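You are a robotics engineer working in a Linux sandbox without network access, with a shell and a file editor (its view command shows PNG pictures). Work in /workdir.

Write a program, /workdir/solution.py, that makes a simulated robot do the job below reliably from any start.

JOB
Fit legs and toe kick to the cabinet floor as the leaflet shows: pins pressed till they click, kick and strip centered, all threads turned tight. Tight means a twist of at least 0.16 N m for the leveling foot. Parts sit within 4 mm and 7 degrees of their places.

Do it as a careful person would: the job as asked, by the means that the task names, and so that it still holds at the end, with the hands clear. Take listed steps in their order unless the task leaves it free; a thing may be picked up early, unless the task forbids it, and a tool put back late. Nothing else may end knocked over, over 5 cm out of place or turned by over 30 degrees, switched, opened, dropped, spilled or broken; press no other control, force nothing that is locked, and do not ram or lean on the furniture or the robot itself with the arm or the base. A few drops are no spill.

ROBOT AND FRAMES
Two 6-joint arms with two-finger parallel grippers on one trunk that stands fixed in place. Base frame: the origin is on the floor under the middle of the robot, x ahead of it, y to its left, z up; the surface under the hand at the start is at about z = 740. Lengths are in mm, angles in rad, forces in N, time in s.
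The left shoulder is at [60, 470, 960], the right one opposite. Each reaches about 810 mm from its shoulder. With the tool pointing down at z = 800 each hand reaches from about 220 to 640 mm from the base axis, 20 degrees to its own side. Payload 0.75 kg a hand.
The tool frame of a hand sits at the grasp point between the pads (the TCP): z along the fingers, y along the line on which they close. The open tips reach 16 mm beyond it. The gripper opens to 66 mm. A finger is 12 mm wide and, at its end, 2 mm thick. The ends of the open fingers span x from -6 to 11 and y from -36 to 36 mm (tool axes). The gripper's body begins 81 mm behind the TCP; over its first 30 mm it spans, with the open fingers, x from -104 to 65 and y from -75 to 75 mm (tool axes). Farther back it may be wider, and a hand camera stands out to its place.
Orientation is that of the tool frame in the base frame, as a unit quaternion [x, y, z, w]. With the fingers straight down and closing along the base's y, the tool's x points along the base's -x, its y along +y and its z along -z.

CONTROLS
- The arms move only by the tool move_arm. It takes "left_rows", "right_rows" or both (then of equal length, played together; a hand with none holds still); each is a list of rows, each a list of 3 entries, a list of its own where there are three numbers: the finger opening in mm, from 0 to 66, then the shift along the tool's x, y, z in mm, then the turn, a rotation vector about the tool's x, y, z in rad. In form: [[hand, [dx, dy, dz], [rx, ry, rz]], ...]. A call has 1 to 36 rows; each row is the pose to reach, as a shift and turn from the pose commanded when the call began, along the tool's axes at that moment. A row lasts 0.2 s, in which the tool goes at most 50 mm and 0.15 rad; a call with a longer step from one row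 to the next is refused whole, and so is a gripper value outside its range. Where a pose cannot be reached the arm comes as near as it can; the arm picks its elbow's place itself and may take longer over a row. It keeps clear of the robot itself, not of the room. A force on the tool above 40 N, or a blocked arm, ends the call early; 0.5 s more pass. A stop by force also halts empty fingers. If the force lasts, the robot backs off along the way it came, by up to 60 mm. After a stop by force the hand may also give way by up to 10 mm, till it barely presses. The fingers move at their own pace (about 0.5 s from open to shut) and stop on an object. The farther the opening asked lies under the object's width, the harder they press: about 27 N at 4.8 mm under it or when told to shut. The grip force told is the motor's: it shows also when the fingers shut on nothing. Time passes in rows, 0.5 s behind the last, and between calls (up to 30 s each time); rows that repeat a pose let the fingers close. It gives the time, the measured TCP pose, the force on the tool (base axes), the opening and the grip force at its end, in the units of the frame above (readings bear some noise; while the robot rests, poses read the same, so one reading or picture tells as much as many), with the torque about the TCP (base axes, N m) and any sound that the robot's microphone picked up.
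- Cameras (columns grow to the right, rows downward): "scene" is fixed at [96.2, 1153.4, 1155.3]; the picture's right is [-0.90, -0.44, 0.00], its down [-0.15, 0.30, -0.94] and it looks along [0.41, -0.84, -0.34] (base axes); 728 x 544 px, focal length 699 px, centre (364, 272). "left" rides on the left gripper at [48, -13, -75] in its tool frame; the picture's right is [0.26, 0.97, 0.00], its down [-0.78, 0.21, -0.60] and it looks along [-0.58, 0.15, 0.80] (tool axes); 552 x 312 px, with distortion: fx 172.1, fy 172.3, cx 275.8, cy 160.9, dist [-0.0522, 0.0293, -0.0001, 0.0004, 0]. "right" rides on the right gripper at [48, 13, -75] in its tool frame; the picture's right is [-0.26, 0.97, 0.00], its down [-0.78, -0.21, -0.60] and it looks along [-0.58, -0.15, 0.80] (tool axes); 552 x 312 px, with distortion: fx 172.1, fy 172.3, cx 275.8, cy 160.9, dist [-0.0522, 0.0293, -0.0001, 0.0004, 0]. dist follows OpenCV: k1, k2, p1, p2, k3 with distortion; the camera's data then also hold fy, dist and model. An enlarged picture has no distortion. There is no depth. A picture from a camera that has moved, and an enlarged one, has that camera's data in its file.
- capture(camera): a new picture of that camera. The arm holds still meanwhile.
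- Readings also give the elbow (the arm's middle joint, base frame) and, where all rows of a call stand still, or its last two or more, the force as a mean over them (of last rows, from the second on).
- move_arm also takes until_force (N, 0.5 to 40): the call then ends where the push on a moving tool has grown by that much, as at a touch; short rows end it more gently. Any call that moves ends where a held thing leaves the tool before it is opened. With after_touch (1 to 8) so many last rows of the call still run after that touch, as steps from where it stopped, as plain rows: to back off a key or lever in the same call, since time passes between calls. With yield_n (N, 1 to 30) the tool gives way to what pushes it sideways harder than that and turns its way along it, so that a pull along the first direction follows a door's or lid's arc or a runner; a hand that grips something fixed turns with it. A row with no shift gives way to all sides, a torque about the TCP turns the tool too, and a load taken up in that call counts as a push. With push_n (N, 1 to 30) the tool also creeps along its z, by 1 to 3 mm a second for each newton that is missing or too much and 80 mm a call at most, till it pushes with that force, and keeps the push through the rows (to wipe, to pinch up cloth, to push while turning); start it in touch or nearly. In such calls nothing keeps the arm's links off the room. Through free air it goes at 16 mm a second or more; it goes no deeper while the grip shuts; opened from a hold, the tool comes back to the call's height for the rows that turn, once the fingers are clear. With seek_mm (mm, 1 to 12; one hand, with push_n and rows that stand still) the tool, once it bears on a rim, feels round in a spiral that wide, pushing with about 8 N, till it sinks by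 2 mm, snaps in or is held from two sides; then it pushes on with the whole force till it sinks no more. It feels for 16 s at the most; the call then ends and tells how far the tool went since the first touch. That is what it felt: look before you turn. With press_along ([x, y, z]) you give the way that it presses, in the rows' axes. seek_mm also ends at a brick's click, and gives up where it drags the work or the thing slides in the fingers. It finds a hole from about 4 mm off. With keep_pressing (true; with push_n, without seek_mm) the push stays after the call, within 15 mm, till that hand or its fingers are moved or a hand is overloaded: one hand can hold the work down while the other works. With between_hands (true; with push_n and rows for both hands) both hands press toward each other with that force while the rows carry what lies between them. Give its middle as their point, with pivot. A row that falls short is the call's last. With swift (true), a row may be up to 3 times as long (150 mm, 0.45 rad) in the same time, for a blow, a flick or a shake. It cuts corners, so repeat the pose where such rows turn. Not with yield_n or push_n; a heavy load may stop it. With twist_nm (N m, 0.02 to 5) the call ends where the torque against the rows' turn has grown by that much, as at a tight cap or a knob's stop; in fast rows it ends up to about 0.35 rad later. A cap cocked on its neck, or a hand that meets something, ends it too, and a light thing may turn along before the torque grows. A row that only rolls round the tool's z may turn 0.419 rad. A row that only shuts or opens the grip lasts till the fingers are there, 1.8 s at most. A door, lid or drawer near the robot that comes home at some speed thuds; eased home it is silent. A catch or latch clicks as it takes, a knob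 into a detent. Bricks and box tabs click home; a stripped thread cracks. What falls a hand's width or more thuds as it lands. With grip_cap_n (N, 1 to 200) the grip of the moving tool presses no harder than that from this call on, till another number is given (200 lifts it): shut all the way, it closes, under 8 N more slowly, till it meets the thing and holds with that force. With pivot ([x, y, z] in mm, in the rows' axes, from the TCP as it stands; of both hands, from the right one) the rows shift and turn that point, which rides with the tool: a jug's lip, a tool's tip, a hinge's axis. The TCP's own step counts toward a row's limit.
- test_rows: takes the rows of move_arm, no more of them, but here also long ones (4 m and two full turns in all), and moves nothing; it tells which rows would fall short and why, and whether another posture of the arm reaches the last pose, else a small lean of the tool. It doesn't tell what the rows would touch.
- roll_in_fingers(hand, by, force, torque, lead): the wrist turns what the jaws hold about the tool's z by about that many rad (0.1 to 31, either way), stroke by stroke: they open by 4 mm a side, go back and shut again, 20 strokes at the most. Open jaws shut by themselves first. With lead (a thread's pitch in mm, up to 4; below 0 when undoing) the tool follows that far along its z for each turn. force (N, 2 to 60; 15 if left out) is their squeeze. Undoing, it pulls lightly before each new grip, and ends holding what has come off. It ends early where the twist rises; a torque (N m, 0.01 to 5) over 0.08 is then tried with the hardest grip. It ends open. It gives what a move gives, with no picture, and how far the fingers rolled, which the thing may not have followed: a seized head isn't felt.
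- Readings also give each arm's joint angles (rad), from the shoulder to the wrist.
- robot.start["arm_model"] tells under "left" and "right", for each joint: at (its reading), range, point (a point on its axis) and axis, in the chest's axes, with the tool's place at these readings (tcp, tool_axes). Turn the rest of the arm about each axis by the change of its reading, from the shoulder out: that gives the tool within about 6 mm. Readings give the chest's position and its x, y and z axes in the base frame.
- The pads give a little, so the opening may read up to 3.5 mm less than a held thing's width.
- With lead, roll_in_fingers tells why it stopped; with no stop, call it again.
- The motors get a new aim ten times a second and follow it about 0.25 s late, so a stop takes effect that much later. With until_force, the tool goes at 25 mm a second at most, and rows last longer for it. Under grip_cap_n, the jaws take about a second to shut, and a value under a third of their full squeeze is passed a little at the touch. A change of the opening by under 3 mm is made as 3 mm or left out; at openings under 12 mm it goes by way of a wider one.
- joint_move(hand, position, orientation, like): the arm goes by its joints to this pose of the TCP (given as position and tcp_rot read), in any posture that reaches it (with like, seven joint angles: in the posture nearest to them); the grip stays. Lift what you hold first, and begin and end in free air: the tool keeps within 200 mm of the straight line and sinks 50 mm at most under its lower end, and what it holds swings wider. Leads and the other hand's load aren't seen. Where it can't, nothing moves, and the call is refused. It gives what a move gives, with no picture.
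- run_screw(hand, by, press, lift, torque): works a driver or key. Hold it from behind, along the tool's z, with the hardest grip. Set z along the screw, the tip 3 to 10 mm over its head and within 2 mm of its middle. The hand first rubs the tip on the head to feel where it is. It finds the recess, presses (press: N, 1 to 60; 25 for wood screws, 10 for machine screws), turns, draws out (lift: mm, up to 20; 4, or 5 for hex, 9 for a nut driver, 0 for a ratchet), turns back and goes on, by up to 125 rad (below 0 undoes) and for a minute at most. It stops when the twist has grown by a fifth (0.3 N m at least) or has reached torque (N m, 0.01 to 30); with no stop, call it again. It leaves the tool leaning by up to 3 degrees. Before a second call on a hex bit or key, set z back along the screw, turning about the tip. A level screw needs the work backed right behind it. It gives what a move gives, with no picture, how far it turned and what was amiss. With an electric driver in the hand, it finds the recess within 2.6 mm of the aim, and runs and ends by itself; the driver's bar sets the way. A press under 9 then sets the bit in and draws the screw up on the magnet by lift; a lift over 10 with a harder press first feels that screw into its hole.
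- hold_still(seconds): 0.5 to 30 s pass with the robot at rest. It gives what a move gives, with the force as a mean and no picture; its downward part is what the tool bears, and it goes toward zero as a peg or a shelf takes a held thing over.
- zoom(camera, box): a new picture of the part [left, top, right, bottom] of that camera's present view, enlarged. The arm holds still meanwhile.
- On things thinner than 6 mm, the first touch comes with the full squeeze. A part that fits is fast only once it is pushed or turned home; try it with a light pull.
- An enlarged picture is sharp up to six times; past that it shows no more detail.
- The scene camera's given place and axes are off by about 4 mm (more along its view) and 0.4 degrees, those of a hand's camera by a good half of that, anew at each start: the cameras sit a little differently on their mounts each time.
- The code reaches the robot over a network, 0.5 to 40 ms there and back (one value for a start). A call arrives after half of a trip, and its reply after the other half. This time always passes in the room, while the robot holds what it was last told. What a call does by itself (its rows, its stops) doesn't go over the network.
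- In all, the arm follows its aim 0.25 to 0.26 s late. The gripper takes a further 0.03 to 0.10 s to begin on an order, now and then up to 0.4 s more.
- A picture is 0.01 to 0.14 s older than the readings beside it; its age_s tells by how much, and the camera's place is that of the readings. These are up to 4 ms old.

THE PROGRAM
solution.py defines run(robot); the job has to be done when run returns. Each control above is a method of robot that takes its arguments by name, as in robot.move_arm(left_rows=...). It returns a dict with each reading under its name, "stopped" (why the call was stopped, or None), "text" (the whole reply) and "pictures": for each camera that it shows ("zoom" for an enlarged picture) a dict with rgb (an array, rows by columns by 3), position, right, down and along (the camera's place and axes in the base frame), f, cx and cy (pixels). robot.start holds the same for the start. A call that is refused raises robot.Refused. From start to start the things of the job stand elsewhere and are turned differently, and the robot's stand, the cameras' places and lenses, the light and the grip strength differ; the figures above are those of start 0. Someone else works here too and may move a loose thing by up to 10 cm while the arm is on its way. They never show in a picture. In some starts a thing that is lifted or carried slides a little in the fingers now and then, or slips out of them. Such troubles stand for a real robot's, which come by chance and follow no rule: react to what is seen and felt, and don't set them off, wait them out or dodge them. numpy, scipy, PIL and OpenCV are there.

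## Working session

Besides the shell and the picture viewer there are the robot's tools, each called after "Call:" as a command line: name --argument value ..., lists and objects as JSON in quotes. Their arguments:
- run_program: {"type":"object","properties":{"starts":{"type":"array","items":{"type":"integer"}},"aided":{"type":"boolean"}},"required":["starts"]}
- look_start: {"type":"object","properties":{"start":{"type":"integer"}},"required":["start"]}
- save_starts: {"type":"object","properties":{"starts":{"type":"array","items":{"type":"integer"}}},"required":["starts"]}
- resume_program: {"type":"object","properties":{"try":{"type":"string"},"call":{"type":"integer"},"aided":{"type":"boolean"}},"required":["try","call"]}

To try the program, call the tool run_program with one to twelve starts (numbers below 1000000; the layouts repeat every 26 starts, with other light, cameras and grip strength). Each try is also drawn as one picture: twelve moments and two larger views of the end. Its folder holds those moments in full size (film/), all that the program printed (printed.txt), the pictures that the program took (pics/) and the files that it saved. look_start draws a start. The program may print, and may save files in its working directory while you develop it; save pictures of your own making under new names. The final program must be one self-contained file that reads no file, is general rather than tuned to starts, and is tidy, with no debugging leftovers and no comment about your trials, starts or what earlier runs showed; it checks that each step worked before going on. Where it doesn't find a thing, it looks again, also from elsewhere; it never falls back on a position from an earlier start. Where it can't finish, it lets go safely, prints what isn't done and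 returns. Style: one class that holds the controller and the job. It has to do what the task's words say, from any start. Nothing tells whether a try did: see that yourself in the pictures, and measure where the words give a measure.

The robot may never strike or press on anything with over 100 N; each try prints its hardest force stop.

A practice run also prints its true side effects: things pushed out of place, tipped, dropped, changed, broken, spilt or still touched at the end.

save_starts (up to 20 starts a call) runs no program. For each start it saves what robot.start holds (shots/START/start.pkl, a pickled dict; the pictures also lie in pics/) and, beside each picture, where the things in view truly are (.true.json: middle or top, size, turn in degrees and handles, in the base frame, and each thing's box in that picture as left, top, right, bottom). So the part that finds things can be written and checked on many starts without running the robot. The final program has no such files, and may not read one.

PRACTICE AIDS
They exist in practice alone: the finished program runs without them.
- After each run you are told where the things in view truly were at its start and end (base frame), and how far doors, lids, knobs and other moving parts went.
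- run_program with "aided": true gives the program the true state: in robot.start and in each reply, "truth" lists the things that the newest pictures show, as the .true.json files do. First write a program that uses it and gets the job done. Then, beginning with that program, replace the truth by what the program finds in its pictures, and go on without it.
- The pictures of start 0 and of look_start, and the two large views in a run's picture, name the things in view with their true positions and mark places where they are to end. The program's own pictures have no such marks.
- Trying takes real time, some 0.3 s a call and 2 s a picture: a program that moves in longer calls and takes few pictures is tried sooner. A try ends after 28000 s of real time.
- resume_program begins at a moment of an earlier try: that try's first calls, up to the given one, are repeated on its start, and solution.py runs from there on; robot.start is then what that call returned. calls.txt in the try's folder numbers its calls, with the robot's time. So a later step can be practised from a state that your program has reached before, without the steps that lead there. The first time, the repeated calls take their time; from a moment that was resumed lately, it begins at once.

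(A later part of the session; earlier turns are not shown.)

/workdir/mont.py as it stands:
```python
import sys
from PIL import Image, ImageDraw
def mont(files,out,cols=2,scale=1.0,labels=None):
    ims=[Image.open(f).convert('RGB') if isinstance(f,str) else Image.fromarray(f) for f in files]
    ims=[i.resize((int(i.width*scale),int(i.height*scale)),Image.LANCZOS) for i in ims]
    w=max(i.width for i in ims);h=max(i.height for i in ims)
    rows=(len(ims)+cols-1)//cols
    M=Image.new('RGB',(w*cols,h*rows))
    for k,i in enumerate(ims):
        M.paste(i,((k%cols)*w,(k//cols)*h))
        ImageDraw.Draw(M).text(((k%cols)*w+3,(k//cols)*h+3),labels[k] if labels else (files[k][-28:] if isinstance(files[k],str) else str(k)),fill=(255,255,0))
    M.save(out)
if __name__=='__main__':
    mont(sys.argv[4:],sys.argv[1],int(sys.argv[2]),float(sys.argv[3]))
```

Call:
run_program --starts '[34,37,38,39,48,49,50,66,69,70]'

```text
start 34: the program ran to its end; ended at 1312 s after 883 calls; force stops 0; side effects: none; picture: runs/047_start34/film.png
truly, at the start (base frame, mm): cabinet floor panel middle [345.0, 148.0, 749.0], turned -89.0 degrees; leg socket middle [381.0, 500.0, 757.0], turned -177.0 degrees; square leg middle [704.0, -114.0, 791.0], turned -178.0 degrees; leg socket middle [284.0, 452.0, 757.0], turned -92.0 degrees; square leg middle [247.0, -95.0, 791.0], turned -75.0 degrees; leg socket middle [351.0, 414.0, 757.0], turned 98.0 degrees; square leg middle [262.0, -249.0, 791.0], turned -124.0 degrees; leg socket middle [672.0, 401.0, 757.0], turned -110.0 degrees; square leg middle [434.0, -190.0, 791.0], turned 90.0 degrees; toe kick clip middle [586.0, 440.0, 754.0], turned 175.0 degrees; toe kick clip middle [371.0, 698.0, 754.0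], turned -75.0 degrees; toe kick middle [580.0, 141.0, 786.0], turned -87.0 degrees; sealing strip middle [513.0, 169.0, 748.0], turned -92.0 degrees; locking pin middle [296.0, 613.0, 748.0], turned 97.0 degrees; leveling foot middle [481.0, -123.0, 752.0], turned -145.0 degrees; locking pin middle [499.0, 641.0, 748.0], turned -133.0 degrees
truly, at the end (base frame, mm): cabinet floor panel middle [346.0, 145.0, 749.0], turned -89.0 degrees; leg socket middle [398.0, 278.0, 766.0], turned -89.0 degrees; square leg middle [263.0, -7.0, 813.0], turned -91.0 degrees; leg socket middle [258.0, 276.0, 766.0], turned -90.0 degrees; square leg middle [398.0, 295.0, 813.0], turned -89.0 degrees; leg socket middle [402.0, 13.0, 766.0], turned 91.0 degrees; square leg middle [258.0, 293.0, 813.0], turned -91.0 degrees; leg socket middle [263.0, 11.0, 766.0], turned 90.0 degrees; square leg middle [403.0, -5.0, 813.0], turned -179.0 degrees; toe kick clip middle [416.0, -4.0, 798.0], turned -89.0 degrees; toe kick clip middle [411.0, 295.0, 798.0], turned -89.0 degrees; toe kick middle [436.0, 144.0, 826.0], turned -89.0 degrees; sealing strip middle [437.0, 145.0, 862.0], turned -89.0 degrees; locking pin middle [403.0, 40.0, 761.0], turned 45.0 degrees; leveling foot middle [403.0, -5.0, 864.0], turned -103.0 degrees; locking pin middle [259.0, 249.0, 761.0], turned -67.0 degrees
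A socket is not where it was; looking for it.
All parts are fitted.

start 37: the program ran to its end; ended at 1435 s after 951 calls; force stops 0; side effects: none; picture: runs/047_start37/film.png
truly, at the start (base frame, mm): cabinet floor panel middle [407.0, 183.0, 749.0], turned -92.0 degrees; leg socket middle [395.0, 464.0, 757.0], turned 4.0 degrees; square leg middle [359.0, -105.0, 791.0], turned 34.0 degrees; leg socket middle [345.0, 713.0, 757.0], turned -56.0 degrees; square leg middle [506.0, -72.0, 791.0], turned 132.0 degrees; leg socket middle [430.0, 735.0, 757.0], turned 97.0 degrees; square leg middle [447.0, -109.0, 791.0], turned -39.0 degrees; leg socket middle [605.0, 675.0, 757.0], turned 103.0 degrees; square leg middle [320.0, -163.0, 791.0], turned 9.0 degrees; toe kick clip middle [596.0, 408.0, 754.0], turned -19.0 degrees; toe kick clip middle [531.0, 530.0, 754.0], turned 117.0 degrees; toe kick middle [659.0, 194.0, 786.0], turned -88.0 degrees; sealing strip middle [604.0, 141.0, 748.0], turned 90.0 degrees; locking pin middle [435.0, 562.0, 748.0], turned -133.0 degrees; leveling foot middle [531.0, -210.0, 752.0], turned -47.0 degrees; locking pin middle [277.0, 424.0, 748.0], turned -173.0 degrees
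truly, at the end (base frame, mm): cabinet floor panel middle [410.0, 184.0, 749.0], turned -93.0 degrees; leg socket middle [333.0, 321.0, 766.0], turned -95.0 degrees; square leg middle [473.0, 330.0, 813.0], turned -3.0 degrees; leg socket middle [473.0, 312.0, 766.0], turned -93.0 degrees; square leg middle [456.0, 31.0, 813.0], turned 177.0 degrees; leg socket middle [318.0, 56.0, 766.0], turned 85.0 degrees; square leg middle [317.0, 39.0, 813.0], turned -96.0 degrees; leg socket middle [457.0, 48.0, 766.0], turned 87.0 degrees; square leg middle [335.0, 339.0, 813.0], turned -95.0 degrees; toe kick clip middle [469.0, 30.0, 798.0], turned -93.0 degrees; toe kick clip middle [487.0, 329.0, 798.0], turned -93.0 degrees; toe kick middle [501.0, 179.0, 826.0], turned -93.0 degrees; sealing strip middle [502.0, 178.0, 862.0], turned 87.0 degrees; locking pin middle [459.0, 75.0, 762.0], turned 55.0 degrees; leveling foot middle [474.0, 330.0, 864.0], turned -140.0 degrees; locking pin middle [332.0, 294.0, 762.0], turned -103.0 degrees
A socket is not where it was; looking for it.
All parts are fitted.

start 38: the program ran to its end; ended at 1497 s after 957 calls; force stops 0; side effects: none; picture: runs/047_start38/film.png
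truly, at the start (base frame, mm): cabinet floor panel middle [353.0, 53.0, 749.0], turned -93.0 degrees; leg socket middle [315.0, 294.0, 757.0], turned -8.0 degrees; square leg middle [507.0, -203.0, 791.0], turned -158.0 degrees; leg socket middle [339.0, 588.0, 757.0], turned 180.0 degrees; square leg middle [472.0, -319.0, 791.0], turned 87.0 degrees; leg socket middle [288.0, 389.0, 757.0], turned 134.0 degrees; square leg middle [663.0, -171.0, 791.0], turned -68.0 degrees; leg socket middle [436.0, 387.0, 757.0], turned 57.0 degrees; square leg middle [704.0, -270.0, 791.0], turned -94.0 degrees; toe kick clip middle [616.0, 320.0, 754.0], turned 131.0 degrees; toe kick clip middle [605.0, 430.0, 754.0], turned -144.0 degrees; toe kick middle [596.0, 46.0, 786.0], turned -93.0 degrees; sealing strip middle [519.0, 153.0, 748.0], turned -90.0 degrees; locking pin middle [390.0, 300.0, 748.0], turned -77.0 degrees; leveling foot middle [492.0, -437.0, 752.0], turned 147.0 degrees; locking pin middle [608.0, 534.0, 748.0], turned -178.0 degrees
truly, at the end (base frame, mm): cabinet floor panel middle [353.0, 55.0, 749.0], turned -93.0 degrees; leg socket middle [275.0, 191.0, 766.0], turned -94.0 degrees; square leg middle [415.0, 201.0, 813.0], turned 87.0 degrees; leg socket middle [401.0, -80.0, 766.0], turned 87.0 degrees; square leg middle [400.0, -97.0, 813.0], turned -3.0 degrees; leg socket middle [262.0, -73.0, 766.0], turned 86.0 degrees; square leg middle [276.0, 209.0, 813.0], turned 174.0 degrees; leg socket middle [414.0, 184.0, 766.0], turned -93.0 degrees; square leg middle [261.0, -91.0, 813.0], turned -96.0 degrees; toe kick clip middle [413.0, -98.0, 798.0], turned -93.0 degrees; toe kick clip middle [428.0, 200.0, 798.0], turned -93.0 degrees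; toe kick middle [443.0, 49.0, 826.0], turned -93.0 degrees; sealing strip middle [445.0, 48.0, 862.0], turned -93.0 degrees; locking pin middle [274.0, 165.0, 762.0], turned -51.0 degrees; leveling foot middle [276.0, 209.0, 864.0], turned 51.0 degrees; locking pin middle [413.0, 158.0, 763.0], turned -97.0 degrees
A foot is not where it was; looking for it.
All parts are fitted.

start 39: the program ran to its end; ended at 1240 s after 700 calls; force stops 0; side effects: none; picture: runs/047_start39/film.png
truly, at the start (base frame, mm): cabinet floor panel middle [338.0, 35.0, 749.0], turned -90.0 degrees; leg socket middle [309.0, 310.0, 757.0], turned -41.0 degrees; square leg middle [347.0, -209.0, 791.0], turned -162.0 degrees; leg socket middle [424.0, 559.0, 757.0], turned 33.0 degrees; square leg middle [402.0, -193.0, 791.0], turned -69.0 degrees; leg socket middle [438.0, 283.0, 757.0], turned -1.0 degrees; square leg middle [430.0, -302.0, 791.0], turned -47.0 degrees; leg socket middle [595.0, 343.0, 757.0], turned 84.0 degrees; square leg middle [638.0, -139.0, 791.0], turned -100.0 degrees; toe kick clip middle [655.0, 89.0, 754.0], turned 179.0 degrees; toe kick clip middle [470.0, 393.0, 754.0], turned -176.0 degrees; toe kick middle [590.0, 42.0, 786.0], turned -90.0 degrees; sealing strip middle [503.0, 49.0, 748.0], turned -93.0 degrees; locking pin middle [255.0, 471.0, 748.0], turned 24.0 degrees; leveling foot middle [360.0, -388.0, 752.0], turned 84.0 degrees; locking pin middle [351.0, 589.0, 748.0], turned 67.0 degrees
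truly, at the end (base frame, mm): cabinet floor panel middle [333.0, 28.0, 749.0], turned -90.0 degrees; leg socket middle [249.0, -105.0, 766.0], turned 90.0 degrees; square leg middle [347.0, -209.0, 791.0], turned -162.0 degrees; leg socket middle [387.0, 162.0, 766.0], turned -90.0 degrees; square leg middle [402.0, -193.0, 791.0], turned -69.0 degrees; leg socket middle [389.0, -104.0, 766.0], turned 91.0 degrees; square leg middle [351.0, 373.0, 754.0], turned 110.0 degrees; leg socket middle [246.0, 160.0, 766.0], turned -90.0 degrees; square leg middle [638.0, -139.0, 791.0], turned -100.0 degrees; toe kick clip middle [655.0, 89.0, 754.0], turned 179.0 degrees; toe kick clip middle [470.0, 393.0, 754.0], turned -176.0 degrees; toe kick middle [590.0, 42.0, 786.0], turned -90.0 degrees; sealing strip middle [503.0, 49.0, 748.0], turned -93.0 degrees; locking pin middle [247.0, 133.0, 761.0], turned -79.0 degrees; leveling foot middle [360.0, -388.0, 752.0], turned 84.0 degrees; locking pin middle [387.0, 135.0, 762.0], turned -133.0 degrees
Trouble with leg 1: the right hand was stopped on its way.
A leg is not where it was; looking for it.
A leg is not where it was; looking for it.
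Trouble with leg 1: the leg did not go in.
Trouble with leg 1: the leg did not go in.
A leg is not where it was; looking for it.
Trouble with leg 1: the left hand was stopped on its way.
A leg is not where it was; looking for it.
Trouble with leg 1: the leg did not go in.
A leg is not where it was; looking for it.
A leg is not where it was; looking for it.
Trouble with leg 1: the leg could not be taken.
Stopped because the leg could not be taken. Not done: leg 1, leg 2, leg 3, leg 4, clip 1, clip 2, foot 1, foot 2, foot 3, foot 4, kick 1, strip 1.

start 48: the program ran to its end; ended at 1344 s after 893 calls; force stops 0; side effects: none; picture: runs/047_start48/film.png
truly, at the start (base frame, mm): cabinet floor panel middle [420.0, 166.0, 749.0], turned -89.0 degrees; leg socket middle [309.0, 449.0, 757.0], turned -107.0 degrees; square leg middle [551.0, -292.0, 791.0], turned -88.0 degrees; leg socket middle [654.0, 611.0, 757.0], turned 73.0 degrees; square leg middle [582.0, -104.0, 791.0], turned -134.0 degrees; leg socket middle [472.0, 645.0, 757.0], turned 87.0 degrees; square leg middle [663.0, -137.0, 791.0], turned 70.0 degrees; leg socket middle [514.0, 436.0, 757.0], turned -103.0 degrees; square leg middle [503.0, -136.0, 791.0], turned -148.0 degrees; toe kick clip middle [649.0, 345.0, 754.0], turned 6.0 degrees; toe kick clip middle [617.0, 499.0, 754.0], turned -33.0 degrees; toe kick middle [655.0, 104.0, 786.0], turned -88.0 degrees; sealing strip middle [593.0, 151.0, 748.0], turned -91.0 degrees; locking pin middle [310.0, 523.0, 748.0], turned -94.0 degrees; leveling foot middle [312.0, -218.0, 752.0], turned -178.0 degrees; locking pin middle [382.0, 617.0, 748.0], turned 24.0 degrees
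truly, at the end (base frame, mm): cabinet floor panel middle [420.0, 166.0, 749.0], turned -89.0 degrees; leg socket middle [338.0, 32.0, 766.0], turned 90.0 degrees; square leg middle [333.0, 315.0, 813.0], turned -90.0 degrees; leg socket middle [477.0, 35.0, 766.0], turned 91.0 degrees; square leg middle [477.0, 18.0, 813.0], turned -89.0 degrees; leg socket middle [332.0, 297.0, 766.0], turned -90.0 degrees; square leg middle [338.0, 15.0, 813.0], turned 0.0 degrees; leg socket middle [472.0, 300.0, 766.0], turned -89.0 degrees; square leg middle [471.0, 317.0, 813.0], turned -179.0 degrees; toe kick clip middle [491.0, 18.0, 798.0], turned -89.0 degrees; toe kick clip middle [485.0, 318.0, 798.0], turned -89.0 degrees; toe kick middle [511.0, 168.0, 826.0], turned -89.0 degrees; sealing strip middle [513.0, 166.0, 862.0], turned -89.0 degrees; locking pin middle [477.0, 61.0, 762.0], turned 94.0 degrees; leveling foot middle [472.0, 317.0, 864.0], turned 171.0 degrees; locking pin middle [473.0, 273.0, 761.0], turned -118.0 degrees
A clip is not where it was; looking for it.
All parts are fitted.

start 49: the program ran to its end; ended at 1796 s after 957 calls; force stops 0; side effects: none; picture: runs/047_start49/film.png
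truly, at the start (base frame, mm): cabinet floor panel middle [404.0, 126.0, 749.0], turned -85.0 degrees; leg socket middle [374.0, 396.0, 757.0], turned 160.0 degrees; square leg middle [427.0, -126.0, 791.0], turned 36.0 degrees; leg socket middle [328.0, 649.0, 757.0], turned -42.0 degrees; square leg middle [303.0, -254.0, 791.0], turned -40.0 degrees; leg socket middle [666.0, 423.0, 757.0], turned -125.0 degrees; square leg middle [660.0, -136.0, 791.0], turned -144.0 degrees; leg socket middle [694.0, 574.0, 757.0], turned 116.0 degrees; square leg middle [470.0, -221.0, 791.0], turned -36.0 degrees; toe kick clip middle [529.0, 660.0, 754.0], turned 77.0 degrees; toe kick clip middle [516.0, 436.0, 754.0], turned -159.0 degrees; toe kick middle [674.0, 147.0, 786.0], turned -96.0 degrees; sealing strip middle [604.0, 104.0, 748.0], turned -89.0 degrees; locking pin middle [517.0, 363.0, 748.0], turned -136.0 degrees; leveling foot middle [659.0, -291.0, 752.0], turned 152.0 degrees; locking pin middle [306.0, 480.0, 748.0], turned 58.0 degrees
truly, at the end (base frame, mm): cabinet floor panel middle [407.0, 121.0, 749.0], turned -85.0 degrees; leg socket middle [450.0, 258.0, 766.0], turned -87.0 degrees; square leg middle [449.0, 275.0, 813.0], turned 92.0 degrees; leg socket middle [310.0, 247.0, 766.0], turned -85.0 degrees; square leg middle [309.0, 264.0, 813.0], turned 5.0 degrees; leg socket middle [473.0, -6.0, 766.0], turned 95.0 degrees; square leg middle [334.0, -36.0, 813.0], turned -86.0 degrees; leg socket middle [333.0, -18.0, 766.0], turned 94.0 degrees; square leg middle [594.0, -33.0, 780.0], turned -87.0 degrees; toe kick clip middle [568.0, -34.0, 774.0], turned -87.0 degrees; toe kick clip middle [463.0, 276.0, 798.0], turned -88.0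 degrees; toe kick middle [677.0, 146.0, 786.0], turned -93.0 degrees; sealing strip middle [605.0, 104.0, 748.0], turned -89.0 degrees; locking pin middle [453.0, 231.0, 761.0], turned -60.0 degrees; leveling foot middle [659.0, -291.0, 752.0], turned 152.0 degrees; locking pin middle [313.0, 220.0, 761.0], turned -69.0 degrees
A pin is not where it was; looking for it.
A foot is not where it was; looking for it.
Trouble with foot 2: a foot was not found.
Trouble with foot 2: a foot was not found.
Trouble with foot 2: a foot was not found.
Stopped because a foot was not found. Not done: foot 2, foot 3, foot 4, kick 1, strip 1.

start 50: the program ran to its end; ended at 1316 s after 873 calls; force stops 0; side effects: none; picture: runs/047_start50/film.png
truly, at the start (base frame, mm): cabinet floor panel middle [415.0, 200.0, 749.0], turned -90.0 degrees; leg socket middle [568.0, 696.0, 757.0], turned -33.0 degrees; square leg middle [339.0, -78.0, 791.0], turned -21.0 degrees; leg socket middle [315.0, 711.0, 757.0], turned -169.0 degrees; square leg middle [451.0, -48.0, 791.0], turned 151.0 degrees; leg socket middle [451.0, 460.0, 757.0], turned 4.0 degrees; square leg middle [546.0, -40.0, 791.0], turned -83.0 degrees; leg socket middle [358.0, 541.0, 757.0], turned -2.0 degrees; square leg middle [601.0, -305.0, 791.0], turned -57.0 degrees; toe kick clip middle [587.0, 450.0, 754.0], turned -167.0 degrees; toe kick clip middle [675.0, 576.0, 754.0], turned -33.0 degrees; toe kick middle [655.0, 191.0, 786.0], turned -86.0 degrees; sealing strip middle [592.0, 173.0, 748.0], turned -91.0 degrees; locking pin middle [487.0, 540.0, 748.0], turned 83.0 degrees; leveling foot middle [628.0, -186.0, 752.0], turned 45.0 degrees; locking pin middle [332.0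, 488.0, 748.0], turned -32.0 degrees
truly, at the end (base frame, mm): cabinet floor panel middle [416.0, 200.0, 749.0], turned -90.0 degrees; leg socket middle [470.0, 333.0, 766.0], turned -90.0 degrees; square leg middle [470.0, 350.0, 813.0], turned -90.0 degrees; leg socket middle [470.0, 67.0, 766.0], turned 90.0 degrees; square leg middle [470.0, 50.0, 813.0], turned 90.0 degrees; leg socket middle [330.0, 333.0, 766.0], turned -91.0 degrees; square leg middle [331.0, 50.0, 813.0], turned -92.0 degrees; leg socket middle [331.0, 67.0, 766.0], turned 89.0 degrees; square leg middle [331.0, 350.0, 813.0], turned 179.0 degrees; toe kick clip middle [483.0, 350.0, 798.0], turned -90.0 degrees; toe kick clip middle [483.0, 49.0, 798.0], turned -90.0 degrees; toe kick middle [506.0, 200.0, 826.0], turned -90.0 degrees; sealing strip middle [508.0, 199.0, 862.0], turned 90.0 degrees; locking pin middle [471.0, 306.0, 762.0], turned 11.0 degrees; leveling foot middle [331.0, 50.0, 864.0], turned 33.0 degrees; locking pin middle [471.0, 94.0, 762.0], turned 57.0 degrees
A pin is not where it was; looking for it.
Trouble with leg 4: the leg has slid in the fingers.
All parts are fitted.

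start 66: the program ran to its end; ended at 1549 s after 1001 calls; force stops 1, the hardest at 40 N; side effects: none; picture: runs/047_start66/film.png
truly, at the start (base frame, mm): cabinet floor panel middle [419.0, 79.0, 749.0], turned -87.0 degrees; leg socket middle [315.0, 352.0, 757.0], turned 24.0 degrees; square leg middle [492.0, -255.0, 791.0], turned 29.0 degrees; leg socket middle [299.0, 457.0, 757.0], turned -1.0 degrees; square leg middle [375.0, -243.0, 791.0], turned -15.0 degrees; leg socket middle [585.0, 387.0, 757.0], turned -76.0 degrees; square leg middle [444.0, -178.0, 791.0], turned -34.0 degrees; leg socket middle [503.0, 344.0, 757.0], turned -118.0 degrees; square leg middle [400.0, -318.0, 791.0], turned -121.0 degrees; toe kick clip middle [743.0, 366.0, 754.0], turned -138.0 degrees; toe kick clip middle [639.0, 512.0, 754.0], turned -89.0 degrees; toe kick middle [686.0, 69.0, 786.0], turned -81.0 degrees; sealing strip middle [586.0, 117.0, 748.0], turned -87.0 degrees; locking pin middle [420.0, 461.0, 748.0], turned 78.0 degrees; leveling foot middle [480.0, -360.0, 752.0], turned 113.0 degrees; locking pin middle [517.0, 596.0, 748.0], turned -72.0 degrees
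truly, at the end (base frame, mm): cabinet floor panel middle [418.0, 80.0, 749.0], turned -87.0 degrees; leg socket middle [327.0, 209.0, 766.0], turned -89.0 degrees; square leg middle [326.0, 226.0, 813.0], turned 90.0 degrees; leg socket middle [339.0, -56.0, 766.0], turned 91.0 degrees; square leg middle [479.0, -67.0, 813.0], turned -87.0 degrees; leg socket middle [479.0, -50.0, 766.0], turned 93.0 degrees; square leg middle [340.0, -74.0, 813.0], turned -89.0 degrees; leg socket middle [466.0, 216.0, 766.0], turned -87.0 degrees; square leg middle [465.0, 233.0, 813.0], turned 3.0 degrees; toe kick clip middle [493.0, -67.0, 798.0], turned -87.0 degrees; toe kick clip middle [479.0, 234.0, 798.0], turned -87.0 degrees; toe kick middle [508.0, 87.0, 826.0], turned -87.0 degrees; sealing strip middle [509.0, 84.0, 862.0], turned -87.0 degrees; locking pin middle [478.0, -23.0, 762.0], turned 146.0 degrees; leveling foot middle [479.0, -67.0, 864.0], turned 126.0 degrees; locking pin middle [468.0, 189.0, 761.0], turned -132.0 degrees
A socket is not where it was; looking for it.
All parts are fitted.

start 69: the program ran to its end; ended at 1477 s after 980 calls; force stops 0; side effects: none; picture: runs/047_start69/film.png
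truly, at the start (base frame, mm): cabinet floor panel middle [411.0, 80.0, 749.0], turned -93.0 degrees; leg socket middle [329.0, 366.0, 757.0], turned 4.0 degrees; square leg middle [675.0, -138.0, 791.0], turned -1.0 degrees; leg socket middle [320.0, 612.0, 757.0], turned 24.0 degrees; square leg middle [283.0, -148.0, 791.0], turned 89.0 degrees; leg socket middle [566.0, 623.0, 757.0], turned -33.0 degrees; square leg middle [450.0, -217.0, 791.0], turned 122.0 degrees; leg socket middle [577.0, 342.0, 757.0], turned -161.0 degrees; square leg middle [524.0, -245.0, 791.0], turned 90.0 degrees; toe kick clip middle [720.0, 409.0, 754.0], turned -118.0 degrees; toe kick clip middle [440.0, 393.0, 754.0], turned -163.0 degrees; toe kick middle [675.0, 125.0, 786.0], turned -80.0 degrees; sealing strip middle [585.0, 102.0, 748.0], turned -89.0 degrees; locking pin middle [506.0, 395.0, 748.0], turned 20.0 degrees; leveling foot middle [312.0, -212.0, 752.0], turned -157.0 degrees; locking pin middle [626.0, 521.0, 748.0], turned -159.0 degrees
truly, at the end (base frame, mm): cabinet floor panel middle [412.0, 79.0, 749.0], turned -94.0 degrees; leg socket middle [319.0, -48.0, 766.0], turned 85.0 degrees; square leg middle [317.0, -65.0, 813.0], turned -5.0 degrees; leg socket middle [335.0, 216.0, 766.0], turned -95.0 degrees; square leg middle [475.0, 225.0, 813.0], turned 86.0 degrees; leg socket middle [474.0, 208.0, 766.0], turned -94.0 degrees; leg socket middle [458.0, -57.0, 766.0], turned 86.0 degrees; square leg middle [457.0, -74.0, 813.0], turned -4.0 degrees; toe kick clip middle [470.0, -75.0, 798.0], turned -94.0 degrees; toe kick clip middle [489.0, 225.0, 798.0], turned -94.0 degrees; toe kick middle [502.0, 76.0, 826.0], turned -94.0 degrees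; sealing strip middle [504.0, 71.0, 862.0], turned -94.0 degrees; locking pin middle [334.0, 190.0, 762.0], turned -140.0 degrees; leveling foot middle [457.0, -74.0, 864.0], turned 168.0 degrees; locking pin middle [460.0, -31.0, 761.0], turned 83.0 degrees; leveling foot middle [476.0, 225.0, 864.0], turned 180.0 degrees
A socket is not where it was; looking for it.
All parts are fitted.

start 70: the program ran to its end; ended at 918 s after 712 calls; force stops 0; side effects: none; picture: runs/047_start70/film.png
truly, at the start (base frame, mm): cabinet floor panel middle [415.0, 100.0, 749.0], turned -90.0 degrees; leg socket middle [307.0, 358.0, 757.0], turned 91.0 degrees; square leg middle [455.0, -171.0, 791.0], turned 165.0 degrees; leg socket middle [342.0, 452.0, 757.0], turned -5.0 degrees; square leg middle [537.0, -181.0, 791.0], turned 158.0 degrees; leg socket middle [565.0, 370.0, 757.0], turned 123.0 degrees; square leg middle [418.0, -412.0, 791.0], turned 78.0 degrees; leg socket middle [697.0, 246.0, 757.0], turned -89.0 degrees; square leg middle [664.0, -185.0, 791.0], turned 84.0 degrees; toe kick clip middle [341.0, 635.0, 754.0], turned 146.0 degrees; toe kick clip middle [508.0, 617.0, 754.0], turned 61.0 degrees; toe kick middle [643.0, 73.0, 786.0], turned -90.0 degrees; sealing strip middle [582.0, 118.0, 748.0], turned -90.0 degrees; locking pin middle [680.0, 448.0, 748.0], turned 6.0 degrees; leveling foot middle [582.0, -295.0, 752.0], turned -4.0 degrees; locking pin middle [638.0, 528.0, 748.0], turned 141.0 degrees
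truly, at the end (base frame, mm): cabinet floor panel middle [415.0, 100.0, 749.0], turned -90.0 degrees; leg socket middle [470.0, 264.0, 775.0], turned 91.0 degrees; square leg middle [455.0, -171.0, 791.0], turned 165.0 degrees; leg socket middle [342.0, 452.0, 757.0], turned -5.0 degrees; square leg middle [537.0, -181.0, 791.0], turned 158.0 degrees; leg socket middle [565.0, 370.0, 757.0], turned 123.0 degrees; square leg middle [418.0, -412.0, 791.0], turned 78.0 degrees; leg socket middle [697.0, 246.0, 757.0], turned -89.0 degrees; square leg middle [664.0, -185.0, 791.0], turned 84.0 degrees; toe kick clip middle [341.0, 635.0, 754.0], turned 146.0 degrees; toe kick clip middle [508.0, 617.0, 754.0], turned 61.0 degrees; toe kick middle [643.0, 73.0, 786.0], turned -90.0 degrees; sealing strip middle [582.0, 118.0, 748.0], turned -90.0 degrees; locking pin middle [680.0, 448.0, 748.0], turned 6.0 degrees; leveling foot middle [582.0, -295.0, 752.0], turned -4.0 degrees; locking pin middle [638.0, 528.0, 748.0], turned 141.0 degrees
Trouble with socket 1: the socket did not go in.
Trouble with socket 1: the socket did not go in.
Trouble with socket 1: the socket did not go in.
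Trouble with socket 1: the socket did not go in.
Trouble with socket 1: the socket did not go in.
Trouble with socket 1: the socket did not go in.
Trouble with socket 1: the socket did not go in.
Stopped because the socket did not go in. Not done: socket 1, socket 2, socket 3, socket 4, pin 1, pin 2, pin 3, pin 4, leg 1, leg 2, leg 3, leg 4, clip 1, clip 2, foot 1, foot 2, foot 3, foot 4, kick 1, strip 1.
```

View /workdir/runs/047_start70/film.png

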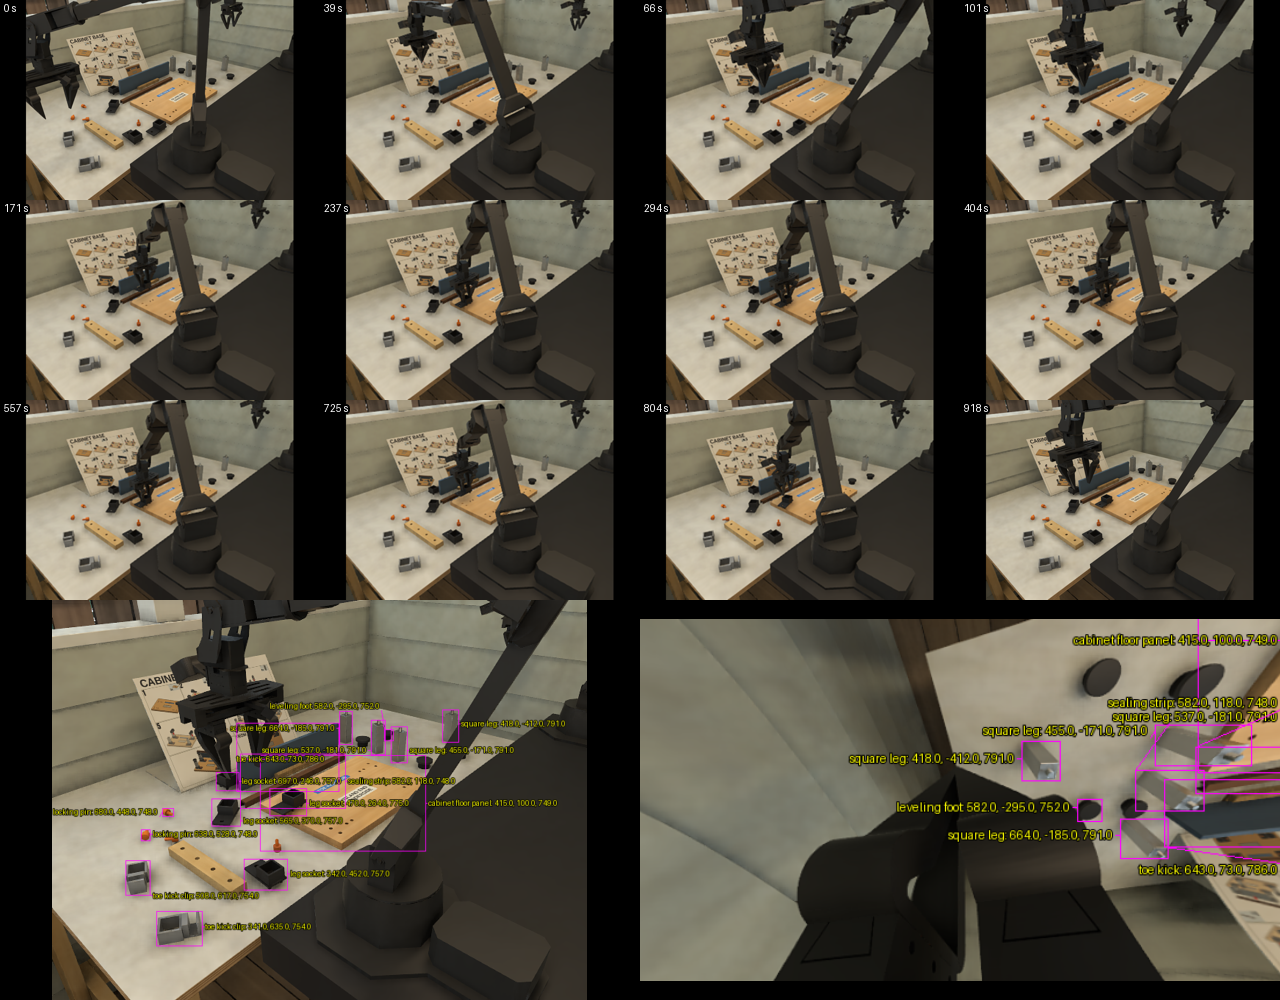

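```bash
cd /workdir; cat pz.py; ls runs/047_start70; ls runs/047_start70/pics | grep png | sed -n 36,75p | tr '\n' ' '; sed -n 80,135p runs/047_start70/calls.txt | tr '\n' ';'
```

```text
# python3 pz.py RUN call call ... : montage of the zoom pictures taken at (or last before) these calls
import sys,glob,re
from mont import mont
def pics(run):
    calls=[int(l.split()[0]) for l in open(f'runs/{run}/calls.txt') if re.search(r' (zoom|capture)',l)]
    files=[f for f in sorted(glob.glob(f'runs/{run}/pics/*.png'),key=lambda f:int(f.split('/')[-1].split('_')[0])) if not f.split('/')[-1].startswith('000')]
    return dict(zip(calls,files))
if __name__=='__main__':
    fs=[];ls=[]
    for a in sys.argv[1:]:
        if not a.isdigit(): P=pics(a);run=a;continue
        c=max(k for k in P if k<=int(a));fs.append(P[c]);ls.append(f'{run} #{c}')
    mont(fs,'tmp/m.jpg',3,1.0,ls)
calls.txt
film
film.png
pics
printed.txt
solution.py
085_zoom.png 088_zoom.png 090_zoom.png 092_zoom.png 095_zoom.png 099_zoom.png 104_zoom.png 107_zoom.png 108_zoom.png 112_zoom.png 129_zoom.png 130_zoom.png 149_zoom.png 150_zoom.png 155_zoom.png 171_zoom.png 198_zoom.png 202_zoom.png 205_zoom.png 206_zoom.png 210_zoom.png 227_zoom.png 228_zoom.png 247_zoom.png 248_zoom.png 253_zoom.png 269_zoom.png 295_zoom.png 300_zoom.png 301_zoom.png 304_zoom.png 305_zoom.png 308_zoom.png 324_zoom.png 325_zoom.png 343_zoom.png 344_zoom.png 347_zoom.png 363_zoom.png 364_zoom.png 80 141.6 s move_arm;81 141.7 s zoom;82 143.1 s move_arm;83 144.1 s move_arm;84 145.4 s move_arm;85 145.5 s zoom;86 148.6 s move_arm;87 149.8 s move_arm;88 149.8 s zoom;89 149.9 s zoom;90 152.2 s move_arm;91 153.6 s move_arm;92 153.6 s zoom;93 155.9 s move_arm;94 156.8 s move_arm;95 158.3 s move_arm;96 159.8 s move_arm;97 160.8 s move_arm;98 162.2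 s move_arm;99 163.7 s move_arm;100 164.8 s move_arm;101 166.1 s move_arm;102 167.7 s move_arm;103 168.6 s move_arm;104 170.0 s move_arm;105 171.4 s move_arm;106 172.6 s move_arm;107 172.6 s zoom;108 172.7 s zoom;109 175.0 s move_arm;110 176.4 s move_arm;111 178.3 s move_arm;112 179.3 s move_arm;113 180.6 s move_arm;114 182.4 s move_arm;115 183.3 s move_arm;116 184.7 s move_arm;117 186.2 s move_arm;118 187.2 s move_arm;119 188.5 s move_arm;120 190.2 s move_arm;121 191.1 s move_arm;122 192.5 s move_arm;123 193.9 s move_arm;124 195.1 s move_arm;125 195.1 s zoom;126 195.2 s zoom;127 197.6 s move_arm;128 198.9 s move_arm;129 200.7 s move_arm;130 200.8 s zoom;131 203.0 s move_arm;132 204.0 s move_arm;133 205.3 s move_arm;134 207.1 s move_arm;135 208.0 s move_arm;
```

```bash
cd /workdir; grep -n zoom runs/047_start70/calls.txt | awk '{print $1}' | cut -d: -f1 | tr '\n' ' '; python3 pz.py 047_start70 81 85 88 89 92 107 200 204 207
```

```text
5 6 9 11 13 15 17 19 21 23 25 27 29 31 33 35 37 39 41 43 46 47 50 52 54 56 58 60 62 64 66 68 70 72 74 76 78 81 85 88 89 92 107 108 125 126 130 145 169 173 176 177 181 196 197 215 216 220 235 260 264 265 268 269 272 287 288 305 306 309 324 325 350 354 357 358 362 377 378 396 397 401 416 417 441 445 446 449 450 453 468 469 486 487 490 505 506 531 535 536 539 540 543 558 559 577 578 582 597 598 622 626 627 630 631 635 650 651 669 670 673 688 689 
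```

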